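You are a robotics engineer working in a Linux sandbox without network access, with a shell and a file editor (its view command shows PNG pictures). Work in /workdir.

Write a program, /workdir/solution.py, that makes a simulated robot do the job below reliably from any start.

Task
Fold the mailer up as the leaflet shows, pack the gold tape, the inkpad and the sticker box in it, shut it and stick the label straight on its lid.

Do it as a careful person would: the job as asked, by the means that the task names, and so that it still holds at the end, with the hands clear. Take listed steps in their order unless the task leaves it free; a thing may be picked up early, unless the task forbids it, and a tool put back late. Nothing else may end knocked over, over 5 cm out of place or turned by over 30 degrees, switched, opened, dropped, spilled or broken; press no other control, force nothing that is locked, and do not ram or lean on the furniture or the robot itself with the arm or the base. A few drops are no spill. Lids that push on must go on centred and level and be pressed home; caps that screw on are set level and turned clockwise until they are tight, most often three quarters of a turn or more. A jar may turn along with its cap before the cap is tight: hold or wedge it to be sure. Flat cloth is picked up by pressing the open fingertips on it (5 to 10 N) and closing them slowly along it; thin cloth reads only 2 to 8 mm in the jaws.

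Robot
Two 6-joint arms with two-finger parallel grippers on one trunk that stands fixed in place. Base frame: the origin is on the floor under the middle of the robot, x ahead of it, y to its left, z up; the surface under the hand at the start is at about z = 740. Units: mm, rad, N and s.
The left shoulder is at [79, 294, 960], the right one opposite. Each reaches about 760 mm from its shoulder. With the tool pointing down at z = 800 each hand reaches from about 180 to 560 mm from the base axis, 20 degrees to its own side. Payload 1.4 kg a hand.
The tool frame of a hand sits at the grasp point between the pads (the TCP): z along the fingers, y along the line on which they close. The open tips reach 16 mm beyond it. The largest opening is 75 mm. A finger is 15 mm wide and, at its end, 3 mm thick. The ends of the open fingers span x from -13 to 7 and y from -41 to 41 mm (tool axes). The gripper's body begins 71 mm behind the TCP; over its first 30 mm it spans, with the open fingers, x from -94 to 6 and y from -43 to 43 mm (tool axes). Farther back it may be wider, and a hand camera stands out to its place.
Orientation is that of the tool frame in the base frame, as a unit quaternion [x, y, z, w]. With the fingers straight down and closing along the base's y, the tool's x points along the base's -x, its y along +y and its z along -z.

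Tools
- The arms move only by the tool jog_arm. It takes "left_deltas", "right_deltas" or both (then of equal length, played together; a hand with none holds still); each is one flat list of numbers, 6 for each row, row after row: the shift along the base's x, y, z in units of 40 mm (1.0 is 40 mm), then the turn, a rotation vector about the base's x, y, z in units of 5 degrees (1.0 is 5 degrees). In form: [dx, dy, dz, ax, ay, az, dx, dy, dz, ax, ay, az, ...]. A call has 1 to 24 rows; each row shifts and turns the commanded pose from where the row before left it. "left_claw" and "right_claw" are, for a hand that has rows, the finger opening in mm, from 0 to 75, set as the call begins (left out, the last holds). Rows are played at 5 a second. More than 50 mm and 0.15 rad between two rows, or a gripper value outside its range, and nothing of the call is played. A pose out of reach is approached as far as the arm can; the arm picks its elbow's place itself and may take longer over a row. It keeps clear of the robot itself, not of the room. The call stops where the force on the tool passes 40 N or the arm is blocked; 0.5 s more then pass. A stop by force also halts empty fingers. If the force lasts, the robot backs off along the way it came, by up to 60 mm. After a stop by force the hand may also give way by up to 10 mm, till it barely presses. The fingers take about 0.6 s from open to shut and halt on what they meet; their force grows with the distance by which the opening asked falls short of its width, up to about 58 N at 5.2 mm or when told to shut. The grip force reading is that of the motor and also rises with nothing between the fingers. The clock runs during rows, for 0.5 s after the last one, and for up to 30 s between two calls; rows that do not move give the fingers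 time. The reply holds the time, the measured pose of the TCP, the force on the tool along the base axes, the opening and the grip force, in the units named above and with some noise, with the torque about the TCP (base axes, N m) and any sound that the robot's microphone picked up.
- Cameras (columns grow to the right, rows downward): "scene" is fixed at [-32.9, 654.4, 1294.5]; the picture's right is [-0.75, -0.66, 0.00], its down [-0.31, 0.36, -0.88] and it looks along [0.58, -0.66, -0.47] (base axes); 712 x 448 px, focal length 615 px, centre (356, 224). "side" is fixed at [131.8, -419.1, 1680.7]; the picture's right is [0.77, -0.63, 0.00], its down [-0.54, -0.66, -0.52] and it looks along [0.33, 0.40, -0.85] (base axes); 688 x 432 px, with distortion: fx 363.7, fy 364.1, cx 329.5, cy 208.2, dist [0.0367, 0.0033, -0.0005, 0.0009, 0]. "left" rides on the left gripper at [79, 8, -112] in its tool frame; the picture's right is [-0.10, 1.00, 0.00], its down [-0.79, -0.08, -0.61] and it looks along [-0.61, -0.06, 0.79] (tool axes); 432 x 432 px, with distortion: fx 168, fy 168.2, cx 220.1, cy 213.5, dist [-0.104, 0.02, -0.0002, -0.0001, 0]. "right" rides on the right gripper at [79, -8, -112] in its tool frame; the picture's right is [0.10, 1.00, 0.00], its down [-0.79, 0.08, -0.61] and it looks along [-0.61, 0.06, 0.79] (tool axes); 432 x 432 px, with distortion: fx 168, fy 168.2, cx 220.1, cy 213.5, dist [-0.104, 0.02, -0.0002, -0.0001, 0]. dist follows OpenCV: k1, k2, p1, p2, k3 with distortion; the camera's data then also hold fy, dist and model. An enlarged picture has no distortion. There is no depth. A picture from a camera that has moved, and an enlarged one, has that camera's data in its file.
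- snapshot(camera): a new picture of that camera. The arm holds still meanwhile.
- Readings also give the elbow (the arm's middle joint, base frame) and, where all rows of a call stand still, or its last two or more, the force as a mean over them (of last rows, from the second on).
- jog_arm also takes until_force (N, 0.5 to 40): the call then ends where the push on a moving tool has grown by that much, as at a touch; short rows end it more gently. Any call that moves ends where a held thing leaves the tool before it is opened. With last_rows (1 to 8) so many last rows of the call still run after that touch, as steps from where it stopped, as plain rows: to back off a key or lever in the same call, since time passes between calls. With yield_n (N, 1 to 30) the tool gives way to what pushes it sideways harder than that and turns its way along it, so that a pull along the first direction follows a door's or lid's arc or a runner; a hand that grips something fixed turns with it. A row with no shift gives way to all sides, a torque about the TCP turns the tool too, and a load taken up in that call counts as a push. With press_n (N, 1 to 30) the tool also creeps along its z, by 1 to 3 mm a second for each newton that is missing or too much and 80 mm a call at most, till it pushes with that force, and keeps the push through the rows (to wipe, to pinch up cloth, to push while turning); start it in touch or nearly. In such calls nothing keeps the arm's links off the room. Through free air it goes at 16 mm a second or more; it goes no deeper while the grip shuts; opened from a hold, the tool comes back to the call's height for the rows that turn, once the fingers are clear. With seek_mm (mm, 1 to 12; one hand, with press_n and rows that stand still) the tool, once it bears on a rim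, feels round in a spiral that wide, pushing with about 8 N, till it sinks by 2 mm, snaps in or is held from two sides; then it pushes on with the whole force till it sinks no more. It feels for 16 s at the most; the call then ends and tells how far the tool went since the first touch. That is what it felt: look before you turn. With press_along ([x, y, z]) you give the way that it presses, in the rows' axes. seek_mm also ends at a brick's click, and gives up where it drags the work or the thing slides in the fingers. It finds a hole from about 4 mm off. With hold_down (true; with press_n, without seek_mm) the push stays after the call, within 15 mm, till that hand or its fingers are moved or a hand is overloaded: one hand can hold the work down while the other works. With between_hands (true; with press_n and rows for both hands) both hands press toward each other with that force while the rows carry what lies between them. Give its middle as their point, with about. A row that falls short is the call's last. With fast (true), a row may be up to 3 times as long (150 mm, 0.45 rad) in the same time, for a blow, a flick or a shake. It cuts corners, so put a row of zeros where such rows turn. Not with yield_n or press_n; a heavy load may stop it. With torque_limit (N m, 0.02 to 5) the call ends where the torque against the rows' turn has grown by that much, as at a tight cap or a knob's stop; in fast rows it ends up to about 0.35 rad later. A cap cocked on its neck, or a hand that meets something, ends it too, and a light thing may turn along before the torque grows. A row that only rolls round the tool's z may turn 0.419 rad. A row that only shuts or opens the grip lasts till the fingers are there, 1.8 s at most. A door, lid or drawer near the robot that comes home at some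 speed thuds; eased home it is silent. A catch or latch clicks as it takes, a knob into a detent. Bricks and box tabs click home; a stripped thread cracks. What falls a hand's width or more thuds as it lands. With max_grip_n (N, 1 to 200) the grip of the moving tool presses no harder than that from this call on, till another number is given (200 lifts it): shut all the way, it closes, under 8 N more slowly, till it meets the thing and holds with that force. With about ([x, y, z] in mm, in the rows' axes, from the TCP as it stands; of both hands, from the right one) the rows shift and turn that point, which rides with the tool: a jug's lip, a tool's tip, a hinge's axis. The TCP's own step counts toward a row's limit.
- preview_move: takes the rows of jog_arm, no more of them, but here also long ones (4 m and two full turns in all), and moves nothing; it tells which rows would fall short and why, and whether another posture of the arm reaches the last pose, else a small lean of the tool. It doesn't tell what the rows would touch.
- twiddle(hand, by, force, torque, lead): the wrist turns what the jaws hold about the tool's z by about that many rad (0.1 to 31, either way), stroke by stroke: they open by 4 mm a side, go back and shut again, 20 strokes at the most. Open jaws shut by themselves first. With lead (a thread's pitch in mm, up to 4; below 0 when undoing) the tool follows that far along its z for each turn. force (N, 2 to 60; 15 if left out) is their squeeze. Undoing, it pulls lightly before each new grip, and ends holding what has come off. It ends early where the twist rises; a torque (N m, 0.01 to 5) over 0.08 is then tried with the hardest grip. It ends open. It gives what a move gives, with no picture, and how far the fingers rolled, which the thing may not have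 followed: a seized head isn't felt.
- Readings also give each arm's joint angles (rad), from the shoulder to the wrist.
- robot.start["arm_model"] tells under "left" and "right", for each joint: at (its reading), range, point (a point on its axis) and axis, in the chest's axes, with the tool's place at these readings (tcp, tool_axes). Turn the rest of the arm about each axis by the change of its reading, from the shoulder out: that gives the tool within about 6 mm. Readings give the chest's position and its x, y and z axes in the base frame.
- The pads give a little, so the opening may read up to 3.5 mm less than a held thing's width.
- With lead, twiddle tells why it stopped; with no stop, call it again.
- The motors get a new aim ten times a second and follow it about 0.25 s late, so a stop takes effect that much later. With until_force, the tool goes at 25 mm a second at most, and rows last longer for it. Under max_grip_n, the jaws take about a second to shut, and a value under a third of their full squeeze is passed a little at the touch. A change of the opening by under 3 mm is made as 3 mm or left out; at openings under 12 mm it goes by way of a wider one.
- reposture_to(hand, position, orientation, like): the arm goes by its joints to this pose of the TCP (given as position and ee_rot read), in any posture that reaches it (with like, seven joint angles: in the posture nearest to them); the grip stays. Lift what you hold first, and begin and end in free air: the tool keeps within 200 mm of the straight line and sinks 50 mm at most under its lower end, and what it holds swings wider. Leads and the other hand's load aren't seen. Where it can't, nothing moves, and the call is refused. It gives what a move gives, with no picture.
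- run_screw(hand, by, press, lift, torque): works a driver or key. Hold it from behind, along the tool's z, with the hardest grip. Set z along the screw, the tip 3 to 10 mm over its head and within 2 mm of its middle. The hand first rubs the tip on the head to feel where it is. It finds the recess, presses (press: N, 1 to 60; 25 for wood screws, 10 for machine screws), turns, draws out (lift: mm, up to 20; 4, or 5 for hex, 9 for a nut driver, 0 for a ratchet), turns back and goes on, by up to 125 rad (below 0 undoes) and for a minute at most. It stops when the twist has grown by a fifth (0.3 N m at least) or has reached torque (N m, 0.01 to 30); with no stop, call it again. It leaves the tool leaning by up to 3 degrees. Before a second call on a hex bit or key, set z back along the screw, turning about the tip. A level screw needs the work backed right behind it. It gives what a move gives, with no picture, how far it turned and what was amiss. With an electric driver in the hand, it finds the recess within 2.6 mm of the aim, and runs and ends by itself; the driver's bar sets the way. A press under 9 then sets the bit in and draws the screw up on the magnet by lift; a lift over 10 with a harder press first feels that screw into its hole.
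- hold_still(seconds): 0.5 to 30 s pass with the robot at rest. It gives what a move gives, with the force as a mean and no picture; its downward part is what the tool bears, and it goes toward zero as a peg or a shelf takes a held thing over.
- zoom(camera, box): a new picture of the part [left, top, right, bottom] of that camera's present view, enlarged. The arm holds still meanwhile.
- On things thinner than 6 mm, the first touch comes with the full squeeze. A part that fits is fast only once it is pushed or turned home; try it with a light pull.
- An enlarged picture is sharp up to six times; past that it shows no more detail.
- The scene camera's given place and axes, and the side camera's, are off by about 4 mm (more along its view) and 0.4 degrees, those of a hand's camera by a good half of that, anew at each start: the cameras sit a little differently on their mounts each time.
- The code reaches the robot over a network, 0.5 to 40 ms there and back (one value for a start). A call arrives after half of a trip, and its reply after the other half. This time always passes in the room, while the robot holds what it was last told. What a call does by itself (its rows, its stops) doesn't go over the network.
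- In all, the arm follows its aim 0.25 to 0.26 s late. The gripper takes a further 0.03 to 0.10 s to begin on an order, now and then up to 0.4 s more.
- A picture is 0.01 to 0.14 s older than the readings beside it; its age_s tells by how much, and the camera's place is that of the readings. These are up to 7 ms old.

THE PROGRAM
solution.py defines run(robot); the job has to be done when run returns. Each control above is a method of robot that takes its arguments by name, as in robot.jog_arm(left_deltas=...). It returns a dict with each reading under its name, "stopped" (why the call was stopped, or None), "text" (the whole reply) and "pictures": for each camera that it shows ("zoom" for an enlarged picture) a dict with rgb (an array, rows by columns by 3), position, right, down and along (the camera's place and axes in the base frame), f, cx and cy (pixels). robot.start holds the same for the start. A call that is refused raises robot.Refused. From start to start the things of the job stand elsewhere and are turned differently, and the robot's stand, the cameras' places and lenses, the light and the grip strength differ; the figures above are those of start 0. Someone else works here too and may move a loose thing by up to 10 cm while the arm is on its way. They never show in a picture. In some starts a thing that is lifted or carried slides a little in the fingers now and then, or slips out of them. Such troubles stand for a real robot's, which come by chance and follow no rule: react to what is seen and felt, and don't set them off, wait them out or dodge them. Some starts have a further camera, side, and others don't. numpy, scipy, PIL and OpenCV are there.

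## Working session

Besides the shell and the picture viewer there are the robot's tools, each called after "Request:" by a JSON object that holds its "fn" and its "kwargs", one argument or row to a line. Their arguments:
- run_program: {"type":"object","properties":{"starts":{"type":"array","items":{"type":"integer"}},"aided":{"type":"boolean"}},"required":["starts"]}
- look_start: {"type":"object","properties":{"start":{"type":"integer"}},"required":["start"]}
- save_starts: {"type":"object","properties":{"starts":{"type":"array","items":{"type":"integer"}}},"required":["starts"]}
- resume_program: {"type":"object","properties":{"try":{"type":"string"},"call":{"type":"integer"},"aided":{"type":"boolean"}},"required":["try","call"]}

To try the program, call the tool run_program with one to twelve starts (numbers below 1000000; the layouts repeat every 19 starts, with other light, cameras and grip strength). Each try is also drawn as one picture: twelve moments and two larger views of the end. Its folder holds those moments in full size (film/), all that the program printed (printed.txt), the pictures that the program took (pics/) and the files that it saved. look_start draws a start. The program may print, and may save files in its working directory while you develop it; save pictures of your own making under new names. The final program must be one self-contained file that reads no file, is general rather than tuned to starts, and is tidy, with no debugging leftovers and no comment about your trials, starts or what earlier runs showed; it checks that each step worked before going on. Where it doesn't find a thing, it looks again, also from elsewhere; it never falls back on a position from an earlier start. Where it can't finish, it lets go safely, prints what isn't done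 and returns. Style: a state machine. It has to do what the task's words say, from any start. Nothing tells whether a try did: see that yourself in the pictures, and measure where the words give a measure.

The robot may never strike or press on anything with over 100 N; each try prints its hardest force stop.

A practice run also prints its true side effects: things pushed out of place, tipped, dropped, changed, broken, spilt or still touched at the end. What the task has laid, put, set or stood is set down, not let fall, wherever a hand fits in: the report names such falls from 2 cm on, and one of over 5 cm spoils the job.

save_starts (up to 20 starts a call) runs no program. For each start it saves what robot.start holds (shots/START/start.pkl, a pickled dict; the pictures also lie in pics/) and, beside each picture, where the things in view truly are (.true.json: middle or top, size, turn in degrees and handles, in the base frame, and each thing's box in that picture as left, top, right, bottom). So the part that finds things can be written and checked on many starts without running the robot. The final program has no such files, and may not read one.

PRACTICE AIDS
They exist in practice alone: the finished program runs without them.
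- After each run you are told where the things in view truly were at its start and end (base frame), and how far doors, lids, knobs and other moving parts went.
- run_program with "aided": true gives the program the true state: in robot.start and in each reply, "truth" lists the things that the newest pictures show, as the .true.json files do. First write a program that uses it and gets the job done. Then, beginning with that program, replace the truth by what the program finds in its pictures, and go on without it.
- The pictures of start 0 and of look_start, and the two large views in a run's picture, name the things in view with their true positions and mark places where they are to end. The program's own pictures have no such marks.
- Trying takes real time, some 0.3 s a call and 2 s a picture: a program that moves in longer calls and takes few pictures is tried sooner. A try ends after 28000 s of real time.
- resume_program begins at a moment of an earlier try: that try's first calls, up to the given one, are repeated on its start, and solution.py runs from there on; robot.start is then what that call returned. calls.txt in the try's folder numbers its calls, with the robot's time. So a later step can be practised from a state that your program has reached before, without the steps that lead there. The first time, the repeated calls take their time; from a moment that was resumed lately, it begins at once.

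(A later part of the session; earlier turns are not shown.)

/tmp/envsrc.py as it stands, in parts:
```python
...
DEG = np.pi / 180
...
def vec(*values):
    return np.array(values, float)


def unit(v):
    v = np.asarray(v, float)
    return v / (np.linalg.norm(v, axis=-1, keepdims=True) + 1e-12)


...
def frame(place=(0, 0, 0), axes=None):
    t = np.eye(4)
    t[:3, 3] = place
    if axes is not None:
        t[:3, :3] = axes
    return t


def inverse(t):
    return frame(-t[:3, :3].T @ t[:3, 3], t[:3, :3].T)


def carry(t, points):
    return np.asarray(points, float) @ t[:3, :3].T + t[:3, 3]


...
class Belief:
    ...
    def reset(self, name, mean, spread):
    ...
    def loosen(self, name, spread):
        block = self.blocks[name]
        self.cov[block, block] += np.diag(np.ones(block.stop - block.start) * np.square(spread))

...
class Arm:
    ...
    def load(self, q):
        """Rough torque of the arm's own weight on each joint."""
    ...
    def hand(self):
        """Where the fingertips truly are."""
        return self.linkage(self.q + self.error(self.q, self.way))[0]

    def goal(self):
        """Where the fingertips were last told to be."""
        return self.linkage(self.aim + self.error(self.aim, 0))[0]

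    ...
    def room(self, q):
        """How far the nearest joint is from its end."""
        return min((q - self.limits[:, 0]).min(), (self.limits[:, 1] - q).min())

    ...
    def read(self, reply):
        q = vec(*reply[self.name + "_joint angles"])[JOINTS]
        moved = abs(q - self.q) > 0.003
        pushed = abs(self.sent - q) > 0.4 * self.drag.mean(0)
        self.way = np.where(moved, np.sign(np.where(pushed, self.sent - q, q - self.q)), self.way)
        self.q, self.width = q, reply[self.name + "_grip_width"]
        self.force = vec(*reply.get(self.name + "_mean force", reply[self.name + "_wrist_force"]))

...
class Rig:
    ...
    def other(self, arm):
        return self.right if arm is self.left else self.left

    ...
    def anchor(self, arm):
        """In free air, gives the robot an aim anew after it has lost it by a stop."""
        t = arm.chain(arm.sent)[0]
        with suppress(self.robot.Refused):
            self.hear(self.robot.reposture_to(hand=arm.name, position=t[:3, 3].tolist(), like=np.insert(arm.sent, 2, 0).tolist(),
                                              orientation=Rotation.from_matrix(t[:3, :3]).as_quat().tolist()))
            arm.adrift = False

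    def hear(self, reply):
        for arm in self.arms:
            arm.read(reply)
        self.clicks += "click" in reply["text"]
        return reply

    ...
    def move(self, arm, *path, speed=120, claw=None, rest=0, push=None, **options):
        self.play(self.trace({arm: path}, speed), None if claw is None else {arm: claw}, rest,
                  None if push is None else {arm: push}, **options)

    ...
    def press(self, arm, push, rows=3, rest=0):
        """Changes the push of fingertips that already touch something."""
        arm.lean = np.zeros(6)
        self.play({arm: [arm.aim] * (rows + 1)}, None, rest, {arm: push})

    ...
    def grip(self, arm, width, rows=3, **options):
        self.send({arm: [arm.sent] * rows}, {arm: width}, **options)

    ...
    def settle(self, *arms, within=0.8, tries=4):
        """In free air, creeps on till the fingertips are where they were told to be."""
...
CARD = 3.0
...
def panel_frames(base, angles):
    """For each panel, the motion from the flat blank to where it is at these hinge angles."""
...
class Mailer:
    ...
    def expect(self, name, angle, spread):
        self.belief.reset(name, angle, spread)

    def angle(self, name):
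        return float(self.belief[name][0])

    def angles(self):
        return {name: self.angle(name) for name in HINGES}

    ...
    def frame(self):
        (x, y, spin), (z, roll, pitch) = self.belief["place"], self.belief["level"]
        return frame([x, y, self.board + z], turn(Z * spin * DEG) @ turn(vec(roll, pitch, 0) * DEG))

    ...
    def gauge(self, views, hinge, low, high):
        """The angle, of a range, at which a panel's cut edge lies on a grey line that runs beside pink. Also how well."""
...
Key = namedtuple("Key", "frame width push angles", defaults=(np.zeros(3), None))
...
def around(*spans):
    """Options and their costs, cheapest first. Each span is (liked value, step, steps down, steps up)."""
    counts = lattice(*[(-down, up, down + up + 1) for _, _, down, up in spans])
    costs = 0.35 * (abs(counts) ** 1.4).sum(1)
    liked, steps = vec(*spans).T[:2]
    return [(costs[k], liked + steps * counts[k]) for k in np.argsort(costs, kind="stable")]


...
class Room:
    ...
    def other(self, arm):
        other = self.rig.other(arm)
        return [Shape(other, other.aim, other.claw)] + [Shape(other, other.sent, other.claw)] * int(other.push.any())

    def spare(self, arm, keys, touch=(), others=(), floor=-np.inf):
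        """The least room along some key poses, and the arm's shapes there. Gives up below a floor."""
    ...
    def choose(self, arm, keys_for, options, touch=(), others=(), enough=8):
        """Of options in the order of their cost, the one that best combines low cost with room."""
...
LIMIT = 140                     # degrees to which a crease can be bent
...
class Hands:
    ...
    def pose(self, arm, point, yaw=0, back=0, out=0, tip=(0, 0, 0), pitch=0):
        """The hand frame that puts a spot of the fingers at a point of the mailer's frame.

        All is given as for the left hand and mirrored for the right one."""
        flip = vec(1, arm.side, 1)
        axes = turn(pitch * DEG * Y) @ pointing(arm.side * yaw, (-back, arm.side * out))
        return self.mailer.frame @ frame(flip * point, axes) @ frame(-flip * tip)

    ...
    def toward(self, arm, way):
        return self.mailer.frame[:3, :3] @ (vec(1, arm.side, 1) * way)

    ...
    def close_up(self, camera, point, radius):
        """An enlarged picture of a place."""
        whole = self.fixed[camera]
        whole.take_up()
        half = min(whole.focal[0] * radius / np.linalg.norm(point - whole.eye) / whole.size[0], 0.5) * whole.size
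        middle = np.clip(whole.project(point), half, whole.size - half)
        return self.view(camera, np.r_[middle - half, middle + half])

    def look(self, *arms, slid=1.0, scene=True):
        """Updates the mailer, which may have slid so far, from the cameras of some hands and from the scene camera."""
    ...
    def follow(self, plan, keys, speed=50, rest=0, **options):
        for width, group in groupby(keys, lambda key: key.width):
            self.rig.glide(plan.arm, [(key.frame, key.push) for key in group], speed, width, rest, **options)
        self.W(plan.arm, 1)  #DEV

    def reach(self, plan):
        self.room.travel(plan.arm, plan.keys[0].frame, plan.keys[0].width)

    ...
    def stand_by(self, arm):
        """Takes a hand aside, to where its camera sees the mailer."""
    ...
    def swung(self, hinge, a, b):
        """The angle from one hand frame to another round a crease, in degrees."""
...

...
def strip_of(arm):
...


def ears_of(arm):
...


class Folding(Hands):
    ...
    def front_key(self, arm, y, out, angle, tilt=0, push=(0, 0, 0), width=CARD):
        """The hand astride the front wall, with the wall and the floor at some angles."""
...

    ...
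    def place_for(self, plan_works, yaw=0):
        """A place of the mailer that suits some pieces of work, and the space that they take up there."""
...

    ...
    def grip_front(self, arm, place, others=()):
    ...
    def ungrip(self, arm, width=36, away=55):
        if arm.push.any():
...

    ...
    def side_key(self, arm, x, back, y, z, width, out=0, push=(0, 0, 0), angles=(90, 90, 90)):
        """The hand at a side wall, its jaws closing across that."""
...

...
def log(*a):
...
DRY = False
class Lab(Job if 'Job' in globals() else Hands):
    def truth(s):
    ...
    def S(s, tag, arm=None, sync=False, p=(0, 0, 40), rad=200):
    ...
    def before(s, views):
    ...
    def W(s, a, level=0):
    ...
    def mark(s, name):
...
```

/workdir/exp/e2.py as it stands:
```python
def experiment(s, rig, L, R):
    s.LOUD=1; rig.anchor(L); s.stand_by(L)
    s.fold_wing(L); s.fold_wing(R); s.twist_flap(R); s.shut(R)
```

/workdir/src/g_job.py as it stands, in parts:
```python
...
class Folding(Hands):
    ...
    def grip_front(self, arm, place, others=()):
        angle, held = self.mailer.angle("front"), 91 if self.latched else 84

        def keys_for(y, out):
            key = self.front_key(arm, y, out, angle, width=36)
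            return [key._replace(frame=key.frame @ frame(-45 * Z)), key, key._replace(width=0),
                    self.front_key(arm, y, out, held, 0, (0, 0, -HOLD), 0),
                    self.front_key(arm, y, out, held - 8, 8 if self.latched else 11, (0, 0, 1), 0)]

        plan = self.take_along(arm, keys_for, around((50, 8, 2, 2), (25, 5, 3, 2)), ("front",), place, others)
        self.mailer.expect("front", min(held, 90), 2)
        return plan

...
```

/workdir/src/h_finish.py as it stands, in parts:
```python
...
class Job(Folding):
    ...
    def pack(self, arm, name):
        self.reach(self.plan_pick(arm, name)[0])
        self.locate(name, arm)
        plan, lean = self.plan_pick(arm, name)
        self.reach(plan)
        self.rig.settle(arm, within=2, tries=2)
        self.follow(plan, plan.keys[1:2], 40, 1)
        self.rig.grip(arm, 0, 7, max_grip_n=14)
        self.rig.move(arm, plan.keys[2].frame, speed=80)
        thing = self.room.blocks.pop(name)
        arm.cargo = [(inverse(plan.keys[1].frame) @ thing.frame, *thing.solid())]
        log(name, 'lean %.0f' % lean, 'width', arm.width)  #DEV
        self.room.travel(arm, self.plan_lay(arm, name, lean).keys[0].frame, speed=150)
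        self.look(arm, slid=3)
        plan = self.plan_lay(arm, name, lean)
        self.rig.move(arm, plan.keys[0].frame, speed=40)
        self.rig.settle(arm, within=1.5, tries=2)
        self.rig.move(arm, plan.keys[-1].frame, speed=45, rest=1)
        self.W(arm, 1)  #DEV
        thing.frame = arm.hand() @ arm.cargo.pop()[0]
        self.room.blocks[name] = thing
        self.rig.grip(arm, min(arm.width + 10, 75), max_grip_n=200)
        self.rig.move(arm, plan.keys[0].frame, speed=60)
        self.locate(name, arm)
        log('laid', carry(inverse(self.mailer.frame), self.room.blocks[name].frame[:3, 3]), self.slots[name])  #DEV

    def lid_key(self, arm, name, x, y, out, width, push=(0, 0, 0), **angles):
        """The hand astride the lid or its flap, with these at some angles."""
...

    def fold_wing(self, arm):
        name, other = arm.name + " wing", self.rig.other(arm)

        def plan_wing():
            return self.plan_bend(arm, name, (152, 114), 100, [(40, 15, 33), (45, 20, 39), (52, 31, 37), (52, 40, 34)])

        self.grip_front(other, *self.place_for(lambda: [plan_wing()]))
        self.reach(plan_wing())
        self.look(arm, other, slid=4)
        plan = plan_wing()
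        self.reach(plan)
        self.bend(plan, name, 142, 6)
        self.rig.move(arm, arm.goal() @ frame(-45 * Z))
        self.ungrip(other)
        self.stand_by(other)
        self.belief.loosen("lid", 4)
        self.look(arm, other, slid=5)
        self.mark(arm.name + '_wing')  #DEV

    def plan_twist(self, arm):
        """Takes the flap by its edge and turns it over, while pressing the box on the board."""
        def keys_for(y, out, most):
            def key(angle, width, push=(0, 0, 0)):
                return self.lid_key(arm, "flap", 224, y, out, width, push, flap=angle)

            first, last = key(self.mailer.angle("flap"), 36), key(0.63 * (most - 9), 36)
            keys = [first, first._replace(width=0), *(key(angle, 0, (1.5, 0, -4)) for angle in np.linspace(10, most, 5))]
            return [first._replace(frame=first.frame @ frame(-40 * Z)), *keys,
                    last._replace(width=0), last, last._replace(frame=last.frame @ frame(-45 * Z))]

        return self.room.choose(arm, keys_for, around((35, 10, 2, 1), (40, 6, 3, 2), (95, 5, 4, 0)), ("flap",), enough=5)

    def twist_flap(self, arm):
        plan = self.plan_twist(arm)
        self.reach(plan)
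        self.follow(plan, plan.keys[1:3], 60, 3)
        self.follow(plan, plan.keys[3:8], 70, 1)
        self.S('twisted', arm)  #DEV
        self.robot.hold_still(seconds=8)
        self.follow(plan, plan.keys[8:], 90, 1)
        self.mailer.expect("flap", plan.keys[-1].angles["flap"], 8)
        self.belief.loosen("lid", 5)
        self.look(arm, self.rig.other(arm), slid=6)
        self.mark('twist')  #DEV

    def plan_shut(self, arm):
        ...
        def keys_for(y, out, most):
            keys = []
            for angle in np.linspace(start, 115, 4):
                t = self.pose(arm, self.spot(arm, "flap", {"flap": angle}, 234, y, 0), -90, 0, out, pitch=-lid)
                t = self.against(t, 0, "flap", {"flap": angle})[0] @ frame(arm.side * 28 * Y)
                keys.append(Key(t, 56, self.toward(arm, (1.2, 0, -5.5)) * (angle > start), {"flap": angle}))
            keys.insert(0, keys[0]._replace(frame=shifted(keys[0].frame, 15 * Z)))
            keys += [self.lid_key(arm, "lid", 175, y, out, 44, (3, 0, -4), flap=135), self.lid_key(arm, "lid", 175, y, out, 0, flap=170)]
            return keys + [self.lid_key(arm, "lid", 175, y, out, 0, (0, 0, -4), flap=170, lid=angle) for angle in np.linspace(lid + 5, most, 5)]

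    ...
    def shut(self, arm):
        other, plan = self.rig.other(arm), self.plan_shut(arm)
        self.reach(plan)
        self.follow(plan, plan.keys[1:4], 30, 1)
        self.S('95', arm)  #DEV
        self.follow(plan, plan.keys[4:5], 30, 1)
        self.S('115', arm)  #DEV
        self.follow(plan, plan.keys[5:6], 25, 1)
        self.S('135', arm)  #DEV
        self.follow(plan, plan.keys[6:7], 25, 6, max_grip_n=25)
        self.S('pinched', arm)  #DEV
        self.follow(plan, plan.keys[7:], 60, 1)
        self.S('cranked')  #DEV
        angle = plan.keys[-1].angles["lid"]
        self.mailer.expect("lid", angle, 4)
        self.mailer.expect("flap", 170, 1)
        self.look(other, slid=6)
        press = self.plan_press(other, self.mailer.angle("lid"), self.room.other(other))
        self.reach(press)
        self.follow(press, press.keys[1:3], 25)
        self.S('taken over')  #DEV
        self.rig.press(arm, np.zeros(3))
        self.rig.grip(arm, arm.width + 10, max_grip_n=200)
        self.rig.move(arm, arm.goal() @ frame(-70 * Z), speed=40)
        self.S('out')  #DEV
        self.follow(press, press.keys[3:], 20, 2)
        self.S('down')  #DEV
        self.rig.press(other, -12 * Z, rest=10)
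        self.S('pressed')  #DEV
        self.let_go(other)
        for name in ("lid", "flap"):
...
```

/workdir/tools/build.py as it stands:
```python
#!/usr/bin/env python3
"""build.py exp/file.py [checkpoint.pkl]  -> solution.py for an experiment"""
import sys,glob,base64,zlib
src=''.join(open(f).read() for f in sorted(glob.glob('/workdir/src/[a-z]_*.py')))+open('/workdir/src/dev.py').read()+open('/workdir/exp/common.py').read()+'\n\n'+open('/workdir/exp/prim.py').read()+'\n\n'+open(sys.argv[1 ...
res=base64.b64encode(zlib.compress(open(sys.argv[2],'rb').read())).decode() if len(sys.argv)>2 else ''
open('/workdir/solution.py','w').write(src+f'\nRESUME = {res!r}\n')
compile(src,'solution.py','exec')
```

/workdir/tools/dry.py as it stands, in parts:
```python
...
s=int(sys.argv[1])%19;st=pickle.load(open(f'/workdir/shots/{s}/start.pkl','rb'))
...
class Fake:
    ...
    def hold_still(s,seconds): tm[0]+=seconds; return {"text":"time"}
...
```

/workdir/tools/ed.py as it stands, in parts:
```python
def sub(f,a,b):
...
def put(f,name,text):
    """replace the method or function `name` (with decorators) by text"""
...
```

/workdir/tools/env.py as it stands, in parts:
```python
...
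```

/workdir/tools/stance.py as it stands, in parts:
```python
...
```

Request:
{"fn": "resume_program", "kwargs": {
  "try": "067_start3",
  "call": 250,
  "aided": true
}}

```text
start 3: the program ran to its end; ended at 592 s after 95 calls; force stops 0; side effects: swap box lid is still touched; picture: runs/075_start3/film.png
truly, at the start (base frame, mm): mailer middle [411.0, 23.0, 753.0], turned -89.0 degrees; gold tape middle [512.0, 368.0, 760.0], turned -58.0 degrees; mailer inside top [415.0, 23.0, 755.0], turned -89.0 degrees; inkpad middle [635.0, 299.0, 760.0], turned -61.0 degrees; sticker box middle [556.0, 181.0, 760.0], turned 89.0 degrees; label middle [520.0, -266.0, 827.0], turned -89.0 degrees; mailer right front ear middle [337.0, -88.0, 753.0], turned to -0.0 degrees (shut 90.0, open 0.0); mailer front wall middle [334.0, 21.0, 753.0], turned to 0.0 degrees (shut 90.0, open 0.0); mailer right outer wall middle [413.0, -94.0, 753.0], turned to 0.0 degrees (shut 90.0, open 0.0); mailer right wall top middle [413.0, -123.0, 753.0], turned to -0.0 degrees (shut 90.0, open 0.0); mailer right inner wall middle [414.0, -151.0, 753.0], turned to -0.0 degrees (shut 90.0, open 0.0); mailer left front ear middle [334.0, 131.0, 753.0], turned to -0.0 degrees (shut 90.0, open 0.0); mailer right back ear middle [488.0, -86.0, 753.0], turned to 0.0 degrees (shut 90.0, open 0.0); mailer back wall middle [488.0, 24.0, 753.0], turned to -0.0 degrees (shut 90.0, open 0.0); blue project board middle [484.0, 24.0, 746.0], turned -89.0 degrees; mailer left outer wall middle [409.0, 139.0, 753.0], turned to 0.0 degrees (shut 90.0, open 0.0)
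truly, at the end (base frame, mm): mailer middle [345.0, 16.0, 754.0], turned -105.0 degrees; gold tape middle [512.0, 368.0, 760.0], turned -58.0 degrees; inkpad middle [635.0, 299.0, 760.0], turned -61.0 degrees; sticker box middle [556.0, 181.0, 760.0], turned 89.0 degrees; label middle [520.0, -266.0, 827.0], turned -89.0 degrees; mailer right lid wing middle [321.0, -78.0, 821.0], turned to -16.8 degrees (shut 90.0, open 0.0); mailer right wall top middle [322.0, -69.0, 804.0], turned to 95.4 degrees (shut 90.0, open 0.0); mailer left lid wing middle [372.0, 109.0, 821.0], turned to -16.9 degrees (shut 90.0, open 0.0); mailer left wall top middle [368.0, 100.0, 804.0], turned to 95.3 degrees (shut 90.0, open 0.0); mailer lid middle [346.0, 15.0, 816.0], turned to 75.8 degrees (shut 90.0, open 0.0); mailer tuck flap middle [279.0, 34.0, 819.0], turned to 33.2 degrees (shut 90.0, open 0.0); mailer left outer wall middle [369.0, 104.0, 779.0], turned to 89.4 degrees (shut 90.0, open 0.0); mailer right outer wall middle [321.0, -72.0, 779.0], turned to 89.4 degrees (shut 90.0, open 0.0); mailer front wall middle [296.0, 29.0, 779.0], turned to 91.2 degrees (shut 90.0, open 0.0); mailer back wall middle [394.0, 2.0, 779.0], turned to 91.5 degrees (shut 90.0, open 0.0); blue project board middle [484.0, 24.0, 746.0], turned -89.0 degrees
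truly, parts that move: mailer right front ear turns from 90 (shut) to 0 (open) degrees: -0 at the start, -0 to -0 on the way, -0 at the end; mailer front wall turns from 90 (shut) to 0 (open) degrees: 0 at the start, 0 to 91.4 on the way, 91.2 at the end; mailer right outer wall turns from 90 (shut) to 0 (open) degrees: 0 at the start, 0 to 89.5 on the way, 89.4 at the end; mailer right wall top turns from 90 (shut) to 0 (open) degrees: -0 at the start, -0 to 95.5 on the way, 95.4 at the end; mailer right inner wall turns from 90 (shut) to 0 (open) degrees: -0 at the start, -0 to 89.3 on the way, 83.8 at the end; mailer left front ear turns from 90 (shut) to 0 (open) degrees: -0 at the start, -0 to 89.4 on the way, 89.4 at the end; mailer right back ear turns from 90 (shut) to 0 (open) degrees: 0 at the start, 0 to 89.4 on the way, 89.4 at the end; mailer back wall turns from 90 (shut) to 0 (open) degrees: -0 at the start, -0 to 91.5 on the way, 91.5 at the end
 w 2.6
     r [-31,-112,32] miss [-3,-2,-1] F [-3,-1,4] w 2.6
#263 saw 0.87  front=91(87) LT=85(76) RBE=89(97) RT=90(85) RI=89(94) at [401,19,0] err [-0.5,-0.1,0]
     l [56,76,109] miss [27,21,8] F [1,8,4] w 0.0
#268 bent 223 F 2.5 lid=7 LW=58 [404,15,754,-2,0]
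     l [41,108,102] miss [10,2,0] F [-2,-0,0] w 0.0
#277 saw 0.77 lid=2 LW=32 lid=2(5) LW=32(113) LT=85(75) RT=90(82) at [402,17,0] err [-0.9,0.3,-0.4]
CHECKPOINT left_wing 277 t 472.6
place [405,20,0] 6.0
     l [-55,51,32] miss [-3,1,-1] F [1,0,1] w 36.0
     l [-52,49,32] miss [1,-1,-1] F [0,1,4] w 2.6
     l [-50,51,32] miss [-1,-1,-1] F [-3,1,2] w 2.6
     l [-48,52,32] miss [-1,-0,-1] F [-3,2,3] w 2.6
#289 saw 0.81  LW=32(107) LT=85(75) LI=94(90) RT=90(83) RI=89(96) at [403,19,0] err [-0.6,2.9,0.3]
     r [55,-74,111] miss [27,-19,10] F [-1,-8,3] w 0.0
#294 bent 208 F 2.5 lid=6 RW=57 [404,25,753,1,0]
     r [38,-107,103] miss [9,-1,2] F [-2,-0,1] w 0.0
#303 saw 0.79 lid=1 RW=31 lid=1(5) LW=32(108) LT=85(76) LI=94(85) RW=31(122) RT=90(83) RI=89(98) at [402,25,1] err [0.5,2.8,-0.3]
CHECKPOINT right_wing 303 t 521.7
     r [45,-35,171] miss [-2,-0,-2] F [1,-1,3] w 2.0
     r [24,-32,156] miss [-2,3,-0] F [0,-0,6] w 2.0
#309 twisted lid=6 flap=74 [403,25,755,0,2]
     r [9,-63,198] miss [1,1,6] F [2,3,-1] w 36.0
#315 saw 0.82 lid=1 flap=39 lid=1(6) flap=39(34) LFE=89(79) LW=32(112) LT=85(76) LI=94(84) RW=31(122) RT=90(84) RI=89(98) at [413,28,1] err [-0.9,1.1,-0.3]
CHECKPOINT twist 315 t 552.1
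     r [45,-33,155] miss [4,-8,-2] F [3,1,6] w 56.0
#319 95 back=91 lid=5 flap=42 [392,27,753,-6,0]
     r [52,-32,155] miss [10,-7,12] F [0,-3,15] w 56.0
#321 115 lid=2 [392,27,754,-6,0]
     r [64,-32,119] miss [17,-7,-6] F [-1,-1,1] w 44.0
#323 135  [391,27,753,-6,0]
     r [62,-30,120] miss [15,-5,-5] F [1,-0,-0] w 0.0
#325 pinched  [391,27,753,-6,0]
     r [-23,-24,69] miss [-7,1,-7] F [1,1,3] w 0.0
#327 cranked lid=86 LT=96 RW=-23 RT=96 RI=84 [345,16,754,-15,0]
#329 saw 0.64 LI=84 front=90(45) flap=42(163) LBE=89(82) LT=96(61) LI=84(88) RW=-23(126) RO=89(100) RI=84(95) at [345,16,-15] err [-0.1,2.5,-0]
     l [-29,45,59] miss [-0,-0,4] F [1,3,8] w 0.0
#332 taken over flap=35 LW=-24 [345,16,754,-15,0]
#336 out  [345,16,754,-15,0]
     l [-30,45,58] miss [-1,-0,5] F [1,2,13] w 0.0
#338 down flap=33 [345,16,754,-15,0]
#340 pressed  [345,16,754,-15,0]
#345 saw 0.60 lid=76 LW=-17 RW=-17 front=91(41) flap=33(92) LW=-17(137) LT=95(59) RW=-17(126) at [345,16,-15] err [-0,0.9,-0.4]
CHECKPOINT shut 345 t 592.1
```

```bash
cd /workdir && python3 - <<'E'
exec(open('/workdir/tools/ed.py').read())
put('f','bend','''
    def drive(self, plan, keys, most, speed=35):
        """Goes through keys that push, and pushes harder, up to a limit, wherever the hand stays behind."""
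        gain = 1
        for key in keys:
            force = np.linalg.norm(key.push)
            for _ in range(6):
                gain = min(gain, most / force)
                self.follow(plan, [key._replace(push=gain * key.push)], speed, 1)
                behind = (key.frame - plan.arm.hand())[:3, 3] @ key.push / force
                if self.LOUD > 1: self.S("%s F %.1f behind %.0f" % (vec(*key.angles.values()).round(), gain * force, behind), plan.arm)  #DEV
                if behind < 3 or gain >= most / force:
                    break
                gain += min(0.25 * behind / force, 0.5)
            gain -= min(0.1 * max(-behind - 3, 0) / force, 0.2)

    def bend(self, plan, hinge, aim, most, seconds=8):
        """Sweeps a panel over to an angle, holds it there for the crease to take a set, and eases it back."""
        arm, keys = plan.arm, plan.keys
        self.follow(plan, keys[1:2], 35)
        self.drive(plan, keys[2:], most)
        push = arm.push
        for force in np.linspace(np.linalg.norm(push), most, 7)[1:]:
            if LIMIT + self.swung(hinge, keys[-1].frame, arm.hand()) > aim:
                self.rig.press(arm, push, 1)
                break
            self.rig.press(arm, force * unit(push), 1, 2)
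            if self.LOUD: self.W(arm, 1); self.S("F %.1f reached %.0f" % (force, LIMIT + self.swung(hinge, keys[-1].frame, arm.hand())), arm)  #DEV
        self.rig.hear(self.robot.hold_still(seconds=seconds))
        reached = LIMIT + self.swung(hinge, keys[-1].frame, arm.hand())
        self.S("bent %.0f F %.1f" % (reached, np.linalg.norm(arm.push)), arm)  #DEV
        back = [key._replace(push=key.push * np.clip((key.angles[hinge] - 85) / 60, 0, 1))
                for key in keys[::-1] if key.angles[hinge] > 52]
        self.follow(plan, back, 90)
        self.mailer.expect(hinge, 0.63 * (min(reached, 160) - 9), 5)
        return reached
''')
sub('h','''        self.belief.loosen("lid", 4)
        self.look(arm, other, slid=5)
''','''        self.belief.loosen("lid", 4)
        self.belief.loosen(name, 20)
        self.look(arm, other, slid=5)
        views = [self.close_up(hand.name, carry(self.mailer.frame, [30, arm.side * 80, 105]), 70) for hand in (arm, other)]
        self.before(views)  #DEV
        log(self.mailer.gauge(views, name, 0, 120))  #DEV
''')
sub('h','(152, 114), 100,','(152, 114), 125,')
sub('h','self.bend(plan, name, 142, 6)','self.bend(plan, name, 142, 8)')
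put('h','plan_twist','''
    def plan_twist(self, arm):
        """Takes the flap by its edge and turns it over, while pressing the box on the board."""
        def keys_for(y, out, most):
            def key(angle, width, push=(0, 0, 0)):
                return self.lid_key(arm, "flap", 224, y, out, width, push, flap=angle)

            first = key(self.mailer.angle("flap"), 36)
            return [first._replace(frame=first.frame @ frame(-40 * Z)), first, first._replace(width=0),
                    *(key(angle, 0, (2.2, 0, -4)) for angle in np.linspace(first.angles["flap"] + 8, most, 5))]

        return self.room.choose(arm, keys_for, around((40, 8, 1, 1), (36, 6, 3, 2), (85, 5, 3, 0)), ("flap",), enough=4)
''')
put('h','twist_flap','''
    def twist_flap(self, arm):
        plan = self.plan_twist(arm)
        self.reach(plan)
        self.follow(plan, plan.keys[1:3], 60, 3)
        self.follow(plan, plan.keys[3:], 70, 1)
        self.mailer.expect("flap", plan.keys[-1].angles["flap"] - 4, 5)
        self.belief.loosen("lid", 4)
        self.look(arm, self.rig.other(arm), slid=5)
        self.mark('twist')  #DEV
''')
sub('h','''        self.reach(plan)
        self.follow(plan, plan.keys[1:4], 30, 1)
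''','''        self.reach(plan)
        self.follow(plan, [plan.keys[1], plan.keys[1]._replace(push=-4 * Z)], 30, 1)
        self.rig.press(other, np.zeros(3), rows=2)
        self.rig.grip(other, 20)
        self.rig.move(other, other.goal() @ frame(-50 * Z))
        self.S('handed', arm)  #DEV
        self.follow(plan, plan.keys[2:4], 30, 1)
''')
sub('h','''        self.follow(plan, plan.keys[7:], 60, 1)
        self.S('cranked')  #DEV
''','''        self.mailer.expect("flap", 170, 1)
        self.stand_by(other)
        self.follow(plan, plan.keys[7:], 60, 1)
        self.S('cranked')  #DEV
''')
sub('h','''        self.mailer.expect("lid", angle, 4)
        self.mailer.expect("flap", 170, 1)
''','''        self.mailer.expect("lid", angle, 4)
''')
open('/workdir/exp/e2.py','w').write('''def experiment(s, rig, L, R):
    rig.anchor(L); s.stand_by(L); s.LOUD=2
    s.fold_wing(L); s.LOUD=0
    assert DRY or s.truth()[0].get('left wing',90)>70
    s.fold_wing(R); s.twist_flap(R); s.LOUD=1; s.shut(L)
''')
E
tools/build.py exp/e2.py runs/067_start3/ck_right_rolled.pkl && tools/dry.py 3 | tail -6
```

```text
(88, 1)
plan plan_twist r [40,30,80] room 9 joints 7
plan plan_shut l [25,30,69] room 6 joints 11
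plan stand_by r [-50,200,140,-25] room 33 other arm 0
plan plan_press r [45,-45,25] room 16 card 3
dry done 163 s; cpu 4
```

Request:
{"fn": "resume_program", "kwargs": {
  "try": "067_start3",
  "call": 250,
  "aided": true
}}

```text
start 3: the program ran to its end; ended at 479 s after 45 calls; force stops 0; side effects: none; picture: runs/076_start3/film.png
truly, at the start (base frame, mm): mailer middle [411.0, 23.0, 753.0], turned -89.0 degrees; gold tape middle [512.0, 368.0, 760.0], turned -58.0 degrees; mailer inside top [415.0, 23.0, 755.0], turned -89.0 degrees; inkpad middle [635.0, 299.0, 760.0], turned -61.0 degrees; sticker box middle [556.0, 181.0, 760.0], turned 89.0 degrees; label middle [520.0, -266.0, 827.0], turned -89.0 degrees; mailer right front ear middle [337.0, -88.0, 753.0], turned to -0.0 degrees (shut 90.0, open 0.0); mailer front wall middle [334.0, 21.0, 753.0], turned to 0.0 degrees (shut 90.0, open 0.0); mailer right outer wall middle [413.0, -94.0, 753.0], turned to 0.0 degrees (shut 90.0, open 0.0); mailer right wall top middle [413.0, -123.0, 753.0], turned to -0.0 degrees (shut 90.0, open 0.0); mailer right inner wall middle [414.0, -151.0, 753.0], turned to -0.0 degrees (shut 90.0, open 0.0); mailer left front ear middle [334.0, 131.0, 753.0], turned to -0.0 degrees (shut 90.0, open 0.0); mailer right back ear middle [488.0, -86.0, 753.0], turned to 0.0 degrees (shut 90.0, open 0.0); mailer back wall middle [488.0, 24.0, 753.0], turned to -0.0 degrees (shut 90.0, open 0.0); blue project board middle [484.0, 24.0, 746.0], turned -89.0 degrees; mailer left outer wall middle [409.0, 139.0, 753.0], turned to 0.0 degrees (shut 90.0, open 0.0)
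truly, at the end (base frame, mm): mailer middle [401.0, 16.0, 753.0], turned -90.0 degrees; gold tape middle [512.0, 368.0, 760.0], turned -58.0 degrees; mailer inside top [405.0, 16.0, 755.0], turned -90.0 degrees; inkpad middle [635.0, 299.0, 760.0], turned -61.0 degrees; sticker box middle [556.0, 181.0, 760.0], turned 89.0 degrees; label middle [520.0, -266.0, 827.0], turned -89.0 degrees; mailer left lid wing middle [441.0, 111.0, 855.0], turned to 31.6 degrees (shut 90.0, open 0.0); mailer left wall top middle [401.0, 103.0, 805.0], turned to 85.2 degrees (shut 90.0, open 0.0); mailer left outer wall middle [401.0, 107.0, 779.0], turned to 89.5 degrees (shut 90.0, open 0.0); mailer left inner wall middle [401.0, 100.0, 780.0], turned to 94.0 degrees (shut 90.0, open 0.0); mailer left back ear middle [430.0, 103.0, 777.0], turned to 89.4 degrees (shut 90.0, open 0.0); mailer right lid wing middle [451.0, -82.0, 855.0], turned to 0.1 degrees (shut 90.0, open 0.0); mailer tuck flap middle [449.0, 15.0, 926.0], turned to 0.0 degrees (shut 90.0, open 0.0); mailer lid middle [451.0, 16.0, 854.0], turned to 0.8 degrees (shut 90.0, open 0.0); mailer right wall top middle [401.0, -72.0, 805.0], turned to 89.9 degrees (shut 90.0, open 0.0); mailer right outer wall middle [401.0, -75.0, 779.0], turned to 89.4 degrees (shut 90.0, open 0.0)
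truly, parts that move: mailer right front ear turns from 90 (shut) to 0 (open) degrees: -0 at the start, -0 to -0 on the way, -0 at the end; mailer front wall turns from 90 (shut) to 0 (open) degrees: 0 at the start, 0 to 91.5 on the way, 90.8 at the end; mailer right outer wall turns from 90 (shut) to 0 (open) degrees: 0 at the start, 0 to 89.5 on the way, 89.4 at the end; mailer right wall top turns from 90 (shut) to 0 (open) degrees: -0 at the start, -0 to 89.9 on the way, 89.9 at the end; mailer right inner wall turns from 90 (shut) to 0 (open) degrees: -0 at the start, -0 to 89.3 on the way, 89.3 at the end; mailer left front ear turns from 90 (shut) to 0 (open) degrees: -0 at the start, -0 to -0 on the way, -0 at the end; mailer right back ear turns from 90 (shut) to 0 (open) degrees: 0 at the start, 0 to 89.4 on the way, 89.4 at the end; mailer back wall turns from 90 (shut) to 0 (open) degrees: -0 at the start, -0 to 91 on the way, 90.7 at the end
place [405,20,0] 6.0
     r [-54,-53,32] miss [-2,-3,-1] F [-2,-2,0] w 35.8
     r [-53,-51,32] miss [-0,-1,-1] F [-2,-2,0] w 2.6
     r [-32,-111,32] miss [-3,-0,-1] F [1,2,0] w 2.6
     r [-30,-112,32] miss [-2,-2,-2] F [-3,-1,2] w 2.6
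#263 saw 0.87  LBE=89(95) LT=85(76) RBE=89(97) RT=90(80) at [403,18,0] err [-0.9,-0.4,-0.1]
     l [64,115,98] miss [-0,1,-4] F [3,1,0] w 0.0
     l [40,112,97] miss [-10,-3,-5] F [4,1,-1] w 0.0
#267 [17.] F 3.8 behind -10 LW=16 [402,18,754,0,1]
     l [36,112,98] miss [-4,-0,-4] F [5,1,-0] w 0.0
#269 [35.] F 2.9 behind -3 LW=18 [401,19,754,1,1]
     l [34,107,102] miss [4,0,0] F [4,3,-0] w 0.0
#271 [52.] F 2.8 behind 2 lid=6 LW=26 [401,19,754,1,1]
     l [34,99,106] miss [10,1,5] F [4,3,0] w 0.0
#273 [70.] F 2.9 behind 2 LW=31 [401,19,755,1,1]
     l [34,93,108] miss [15,5,7] F [4,4,0] w 0.0
#275 [87.] F 2.8 behind 2 lid=9 LW=37 [401,19,755,1,1]
     l [39,85,111] miss [21,9,9] F [5,6,-0] w 0.0
#277 [105.] F 2.7 behind -3 LW=43 [401,18,754,1,1]
     l [46,79,110] miss [24,15,8] F [1,7,3] w 0.0
#279 [122.] F 2.6 behind -7 LW=50 [402,17,754,0,0]
     l [55,76,110] miss [26,21,8] F [0,8,4] w 0.0
#281 [140.] F 2.1 behind -14 lid=6 LW=57 [404,15,753,-1,0]
#284 bent 206 F 2.1  [404,14,753,-1,0]
     l [39,109,102] miss [9,2,1] F [-2,-1,1] w 0.0
#293 saw 0.87 lid=1 LW=32 LBE=89(94) LT=85(74) LI=94(89) RT=90(81) at [401,16,0] err [-0.6,-0.2,-0.1]
(np.float64(32.0), np.float64(0.175289798527956))
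CHECKPOINT left_wing 295 t 477.8
AssertionError [('experiment', 2092)]
```

```bash
cd /workdir && python3 - <<'E'
exec(open('/workdir/tools/ed.py').read())
sub('h','''    def fold_wing(self, arm):
''','''    def plan_wing(self, arm):
        """Takes a wing by its edge and twists it over."""
        name = arm.name + " wing"

        def keys_for(out, x, most):
            def key(angle, width, away=0):
                swing = panel_frames(self.mailer.frame, {**self.mailer.angles(), name: angle})
                flat = self.lid_key(arm, "lid", x, 104, out, 0).frame
                return Key(swing[name] @ inverse(swing["lid"]) @ flat @ frame(-away * Z), width, angles={name: angle})

            start = self.mailer.angle(name)
            return [key(start, 36, 40), key(start, 36), *(key(angle, 0) for angle in np.linspace(start, most, 8)),
                    key(120, 0), key(90, 0), key(90, 24), key(90, 24, 45)]

        return self.room.choose(arm, keys_for, around((55, 5, 2, 3), (160, 8, 1, 1), (148, 4, 2, 0)), (name,), enough=4)

    def fold_wing(self, arm):
''')
E
cat > /tmp/a.py <<'E'
exec(open('/workdir/tools/stance.py').read())
s=load('/workdir/runs/073_start3/ck_packed.pkl')[0]; s.__class__=Lab; L,R=s.rig.arms; DRY=True
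for n,a in dict(lid=0,back=89.5,flap=0).items(): s.mailer.expect(n,a,1)
for pl in ((405,20,0),(405,100,0),(405,20,-20),(405,100,-20),(405,20,-40),(440,60,-30),(370,60,-15)):
    s.belief.reset('place',pl,1)
    print(pl,end=' ')
    try: p=s.plan_wing(L)
    except Trouble: continue
    f=lambda K,t: max((round(max(-99,s.room.spare(R,[k],t,p.shapes)[0])),s.room.tight[0],o) for o,k in K)
    print('    front',f([((y,o),s.front_key(R,y,o,91)) for y in (50,60,66) for o in (15,25,35,45,55)],('front',)),
      'flap',f([((y,o),s.lid_key(R,'flap',224,y,o,3)) for y in (45,58) for o in (25,40,55,70)],('flap',)),
      'side',f([((x,b,o),s.side_key(R,x,b,87.6,35,8,o)) for x in (-25,0) for b in (24,35) for o in (0,10)],(*strip_of(R),*ears_of(R))),
      'top',f([((x,o,yw),Key(s.pose(R,vec(x,87,56),yw,0,o),24)) for x in (-25,0) for o in (10,25,35) for yw in (-90,)],(*strip_of(R),*ears_of(R))))
E
python3 /tmp/a.py
```

```text
(405, 20, 0) plan plan_wing l [55,160,144] room 4 joints 9
    front (-26, 'other arm', (66, 55)) flap (-19, 'other arm', (58, 70)) side (-53, 'other arm', (-25, 35, 10)) top (-37, 'other arm', (0, 35, -90))
(405, 100, 0) plan plan_wing l [55,160,144] room 4 card 9
    front (-26, 'other arm', (66, 55)) flap (-24, 'other arm', (45, 55)) side (-56, 'other arm', (-25, 35, 10)) top (-43, 'other arm', (0, 35, -90))
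(405, 20, -20) plan plan_wing l [45,160,140] room -2 joints 0
    front (-19, 'other arm', (66, 55)) flap (4, 'other arm', (58, 70)) side (-26, 'other arm', (-25, 35, 10)) top (-21, 'other arm', (0, 35, -90))
(405, 100, -20) no plan [(-inf, ('reach', 0), [55.0, 160.0, 148.0])] (-inf, ('reach', 0), [70.0, 168.0, 148.0])
(405, 20, -40) no plan [(-inf, ('reach', 0), [55.0, 160.0, 148.0])] (-inf, ('reach', 0), [70.0, 168.0, 148.0])
(440, 60, -30) no plan [(-inf, ('reach', 0), [55.0, 160.0, 148.0])] (-inf, ('reach', 0), [70.0, 168.0, 148.0])
(370, 60, -15) plan plan_wing l [50,168,140] room 4 card 9
    front (-20, 'other arm', (66, 55)) flap (-13, 'other arm', (58, 70)) side (-33, 'other arm', (-25, 35, 10)) top (-38, 'other arm', (0, 35, -90))
```

```bash
cd /workdir && python3 - <<'E'
exec(open('/workdir/tools/ed.py').read())
t=open('/workdir/src/h_finish.py').read()
a=t.index('    def plan_wing(self, arm):'); b=t.index('    def plan_twist')
open('/workdir/src/h_finish.py','w').write(t[:a]+'''    def plan_wing(self, arm):
        """Twists a wing square in the jaws, as a push would bend the lid instead, then pushes it on with one finger."""
        name, start = arm.name + " wing", self.mailer.angle(arm.name + " wing")

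        def keys_for(out, x, twisted):
            def swung(angle):
                frames = panel_frames(self.mailer.frame, {**self.mailer.angles(), name: angle})
                return frames[name] @ inverse(frames["lid"]) @ self.lid_key(arm, "lid", x, 111, out, 0).frame

            def key(angle, width=0, away=0):
                return Key(swung(angle) @ frame(-away * Z), width, angles={name: angle})

            def push(angle, force):
                corner = carry(swung(angle), [-6.5, arm.side * CARD / 2, 0])
                t = frame(corner, swung(twisted)[:3, :3]) @ frame([6.5, -arm.side * 15, 0])
                way = 0.7 * (angle - 90) * DEG
                return Key(t, 30, self.toward(arm, force * vec(np.sin(way), -np.cos(way), 0)), {name: angle})

            return [key(start, 30, 40), key(start, 30), *map(key, np.linspace(start, twisted, 5)),
                    *(push(angle, 4.5) for angle in np.linspace(twisted + 5, 146, 5)), push(110, 2), key(twisted, 30), key(twisted, 30, 40)]

        return self.room.choose(arm, keys_for, around((50, 5, 1, 2), (154, 6, 1, 1), (82, 8, 1, 0)), (name,), enough=4)

    def fold_wing(self, arm):
        name, other = arm.name + " wing", self.rig.other(arm)
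        self.grip_front(other, *self.place_for(lambda: [self.plan_wing(arm)]))
        self.reach(self.plan_wing(arm))
        self.look(arm, other, slid=4)
        plan = self.plan_wing(arm)
        self.reach(plan)
        self.rig.settle(arm, within=1.5, tries=2)
        self.follow(plan, plan.keys[1:3], 50, 2)
        self.follow(plan, plan.keys[3:7], 70)
        self.S('twisted', arm)  #DEV
        self.drive(plan, plan.keys[7:12], 8)
        self.robot.hold_still(seconds=8)
        self.S('held', arm)  #DEV
        self.follow(plan, plan.keys[12:], 70)
        self.ungrip(other)
        self.stand_by(other)
        self.belief.loosen("lid", 4)
        self.mailer.expect(name, 80, 20)
        self.look(arm, other, slid=5)
        views = [self.close_up(hand.name, carry(self.mailer.frame, [30, arm.side * 80, 105]), 70) for hand in (arm, other)]
        self.before(views)  #DEV
        angle, merit = self.mailer.gauge(views, name, 0, 120)
        log(angle, merit)  #DEV
        self.mailer.expect(name, angle, 3)
        self.mark(arm.name + '_wing')  #DEV

'''+t[b:])
sub('g','around((50, 8, 2, 2), (25, 5, 3, 2)), ("front",)','around((50, 8, 2, 2), (25, 5, 3, 4)), ("front",)')
E
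tools/build.py exp/e2.py runs/067_start3/ck_right_rolled.pkl && tools/dry.py 3 | uniq | head -14
```

```text
plan stand_by l [-50,200,140,-25] room 33 other arm 0
place [405,20,0] 6.0
plan plan_wing l [50,154,82] room 15 card 11
plan grip_front r [50,45] room 4 card 3
plan plan_wing l [50,154,82] room 15 card 11
plan stand_by r [-50,200,140,-25] room 33 other arm 0
88 1
place [405,20,0] 6.0
plan plan_wing r [50,154,82] room 12 label 2
plan grip_front l [42,45] room 4 other arm 4
plan plan_wing r [50,154,82] room 12 label 2
plan stand_by l [-50,200,140,-25] room 33 other arm 0
88 1
plan plan_twist r [40,30,80] room 9 joints 7
```

Request:
{"fn": "resume_program", "kwargs": {
  "try": "067_start3",
  "call": 250,
  "aided": true
}}

```text
start 3: the program ran to its end; ended at 595 s after 118 calls; force stops 0; side effects: swap box lid is still touched; picture: runs/077_start3/film.png
truly, at the start (base frame, mm): mailer middle [411.0, 23.0, 753.0], turned -89.0 degrees; gold tape middle [512.0, 368.0, 760.0], turned -58.0 degrees; mailer inside top [415.0, 23.0, 755.0], turned -89.0 degrees; inkpad middle [635.0, 299.0, 760.0], turned -61.0 degrees; sticker box middle [556.0, 181.0, 760.0], turned 89.0 degrees; label middle [520.0, -266.0, 827.0], turned -89.0 degrees; mailer right front ear middle [337.0, -88.0, 753.0], turned to -0.0 degrees (shut 90.0, open 0.0); mailer front wall middle [334.0, 21.0, 753.0], turned to 0.0 degrees (shut 90.0, open 0.0); mailer right outer wall middle [413.0, -94.0, 753.0], turned to 0.0 degrees (shut 90.0, open 0.0); mailer right wall top middle [413.0, -123.0, 753.0], turned to -0.0 degrees (shut 90.0, open 0.0); mailer right inner wall middle [414.0, -151.0, 753.0], turned to -0.0 degrees (shut 90.0, open 0.0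); mailer left front ear middle [334.0, 131.0, 753.0], turned to -0.0 degrees (shut 90.0, open 0.0); mailer right back ear middle [488.0, -86.0, 753.0], turned to 0.0 degrees (shut 90.0, open 0.0); mailer back wall middle [488.0, 24.0, 753.0], turned to -0.0 degrees (shut 90.0, open 0.0); blue project board middle [484.0, 24.0, 746.0], turned -89.0 degrees; mailer left outer wall middle [409.0, 139.0, 753.0], turned to 0.0 degrees (shut 90.0, open 0.0)
truly, at the end (base frame, mm): mailer middle [416.0, 17.0, 753.0], turned -95.0 degrees; gold tape middle [512.0, 368.0, 760.0], turned -58.0 degrees; mailer inside top [420.0, 17.0, 755.0], turned -95.0 degrees; inkpad middle [635.0, 299.0, 760.0], turned -61.0 degrees; sticker box middle [556.0, 181.0, 760.0], turned 89.0 degrees; label middle [520.0, -266.0, 827.0], turned -89.0 degrees; mailer right lid wing middle [405.0, -62.0, 800.0], turned to 90.7 degrees (shut 90.0, open 0.0); mailer right wall top middle [408.0, -70.0, 804.0], turned to 91.5 degrees (shut 90.0, open 0.0); mailer lid middle [417.0, 17.0, 818.0], turned to 73.3 degrees (shut 90.0, open 0.0); mailer tuck flap middle [352.0, 22.0, 818.0], turned to 49.8 degrees (shut 90.0, open 0.0); mailer right outer wall middle [408.0, -74.0, 779.0], turned to 89.5 degrees (shut 90.0, open 0.0); mailer front wall middle [365.0, 21.0, 779.0], turned to 90.8 degrees (shut 90.0, open 0.0); mailer back wall middle [466.0, 13.0, 779.0], turned to 91.5 degrees (shut 90.0, open 0.0); mailer left lid wing middle [418.0, 97.0, 800.0], turned to 88.2 degrees (shut 90.0, open 0.0); mailer left wall top middle [423.0, 104.0, 805.0], turned to 85.2 degrees (shut 90.0, open 0.0); mailer left outer wall middle [423.0, 108.0, 779.0], turned to 89.5 degrees (shut 90.0, open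 0.0)
truly, parts that move: mailer right front ear turns from 90 (shut) to 0 (open) degrees: -0 at the start, -0 to 89.4 on the way, 89.4 at the end; mailer front wall turns from 90 (shut) to 0 (open) degrees: 0 at the start, 0 to 91.4 on the way, 90.8 at the end; mailer right outer wall turns from 90 (shut) to 0 (open) degrees: 0 at the start, 0 to 89.5 on the way, 89.5 at the end; mailer right wall top turns from 90 (shut) to 0 (open) degrees: -0 at the start, -0 to 91.5 on the way, 91.5 at the end; mailer right inner wall turns from 90 (shut) to 0 (open) degrees: -0 at the start, -0 to 89.3 on the way, 87.7 at the end; mailer left front ear turns from 90 (shut) to 0 (open) degrees: -0 at the start, -0 to 89.4 on the way, 89.4 at the end; mailer right back ear turns from 90 (shut) to 0 (open) degrees: 0 at the start, 0 to 89.4 on the way, 89.4 at the end; mailer back wall turns from 90 (shut) to 0 (open) degrees: -0 at the start, -0 to 91.5 on the way, 91.5 at the end
 LBE=89(93) LT=85(79) RI=88(93) at [405,18,0] err [-0.6,1.1,-0.2]
     l [51,109,104] miss [-1,-2,0] F [-1,2,5] w 2.0
     l [21,83,103] miss [-0,-0,-0] F [-3,3,1] w 2.0
#269 twisted LW=81 [405,18,753,0,0]
     l [17,59,102] miss [-2,-9,-1] F [-1,5,0] w 30.4
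#271 [87.] F 4.5 behind -10 LW=102 [405,18,753,0,0]
     l [20,53,103] miss [1,-8,0] F [-2,4,-1] w 30.4
#273 [102.] F 3.8 behind -8 LW=115 [405,18,753,0,0]
     l [23,49,104] miss [2,-5,1] F [-2,4,0] w 30.4
#275 [116.] F 3.3 behind -5 lid=-1 LW=124 [405,18,753,0,0]
     l [26,42,105] miss [2,-6,2] F [-2,4,0] w 30.2
#277 [131.] F 3.1 behind -6 lid=-4 LW=134 [405,18,753,0,0]
     l [32,37,106] miss [3,-6,3] F [-3,3,1] w 30.2
#279 [146.] F 2.8 behind -6 LW=147 [405,18,753,0,0]
#281 held  [405,18,753,0,0]
     l [-7,83,133] miss [3,-5,5] F [2,-1,-1] w 30.0
#289 saw 0.92 lid=-1 LW=88 LFE=89(83) LBE=89(93) LW=88(83) LT=85(74) RT=92(87) at [405,17,0] err [-0.9,1.2,-0.1]
88.0 0.12145276926457882
CHECKPOINT left_wing 291 t 479.0
place [405,20,0] 6.0
#302 saw 0.88  LFE=89(81) LBE=89(94) LT=85(76) RT=92(87) at [405,20,0] err [-0.6,2,0]
#307 twisted RW=81 [405,20,753,0,0]
#314 held lid=-4 RW=153 [405,20,753,0,0]
#322 saw 0.91 lid=-1 RW=91 LT=85(76) RW=91(86) RI=88(94) at [405,20,0] err [-0.5,2.1,-0.1]
90.0 0.13318442553281784
CHECKPOINT right_wing 324 t 530.6
#332 saw 0.88 lid=6 flap=78 LT=85(74) RFE=89(98) RT=92(97) RI=88(97) at [407,21,-1] err [0.4,2,0.4]
CHECKPOINT twist 332 t 545.7
     l [47,26,164] miss [-2,1,-1] F [1,1,7] w 55.6
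#338 handed flap=82 [407,21,755,-1,2]
     l [38,28,144] miss [-10,3,-7] F [-0,-1,6] w 55.6
#340 95 flap=105 [407,21,753,-1,0]
     l [39,28,137] miss [-10,2,-8] F [-1,-2,5] w 55.6
#342 115 flap=117 [407,21,753,-1,0]
     l [60,28,124] miss [7,3,-0] F [-3,0,2] w 44.2
#344 135 lid=1 flap=120 [409,21,764,-1,12]
     l [59,27,126] miss [7,2,1] F [-2,2,2] w 43.6
#346 pinched  [409,21,764,-1,12]
     l [-16,24,72] miss [-5,-1,-11] F [2,-0,5] w 43.8
#350 cranked back=92 lid=59 flap=108 [418,18,753,-2,0]
#352 saw 0.88  flap=108(170) LFE=89(79) LBE=89(95) LW=88(83) LO=90(93) LT=85(73) LI=94(90) at [418,18,-2] err [-1.2,0.6,-0.4]
     r [-14,-43,96] miss [3,2,6] F [3,-0,5] w 0.0
#355 taken over  [417,19,754,-2,0]
#359 out flap=65 [419,19,753,-4,0]
     r [-21,-44,60] miss [5,1,3] F [1,-2,13] w 0.0
#361 down lid=86 flap=42 [419,19,753,-4,0]
#363 pressed  [419,19,753,-4,0]
#368 saw 0.90 lid=73 flap=50 LT=85(72) LI=94(90) RT=92(100) at [416,17,-5] err [-0.5,1.1,0.3]
CHECKPOINT shut 368 t 594.6
```

```bash
cd /workdir
python3 - <<'E'
exec(open('/workdir/tools/ed.py').read())
sub('h','push(angle, 4.5)','push(angle, 3.4)')
sub('h','''            keys += [self.lid_key(arm, "lid", 175, y, out, 44, (3, 0, -4), flap=135), self.lid_key(arm, "lid", 175, y, out, 0, flap=170)]
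''','''            for width, depth, angle in ((44, 17, 120), (32, 21, 128), (22, 26, 143), (13, 28, 160), (0, 28, 170)):
                key = self.lid_key(arm, "lid", 202 - depth, y, out, width, (0, 0, -5), flap=angle)
                keys.append(key._replace(frame=key.frame @ frame(-arm.side * min(width / 2, 28 - width / 2) * Y)))
''')
sub('h','(1.2, 0, -5.5)','(1.2, 0, -5)')
sub('h','''plan.keys[5:6], 25, 1)''','''plan.keys[5:7], 25, 1)''')
sub('h','''plan.keys[6:7], 25, 6, max_grip_n=25)''','''plan.keys[7:10], 25, 1)''')
sub('h','''plan.keys[7:], 60, 1)
        self.S('cranked')''','''plan.keys[10:], 60, 1)
        self.S('cranked')''')
sub('h','self.rig.grip(arm, arm.width + 10, max_grip_n=200)','self.rig.grip(arm, arm.width + 10)')
open('/workdir/exp/e2.py','w').write('''def experiment(s, rig, L, R):
    s.LOUD=1; s.shut(L)
''')
E
tools/build.py exp/e2.py runs/077_start3/ck_twist.pkl && tools/dry.py 3 | uniq | head -14
```

```text
plan plan_shut l [25,30,69] room 11 work 8
plan stand_by r [-50,200,140,-25] room 33 joints 0
plan plan_press r [45,-45,25] room 15 card 3
dry done 45 s; cpu 1
```

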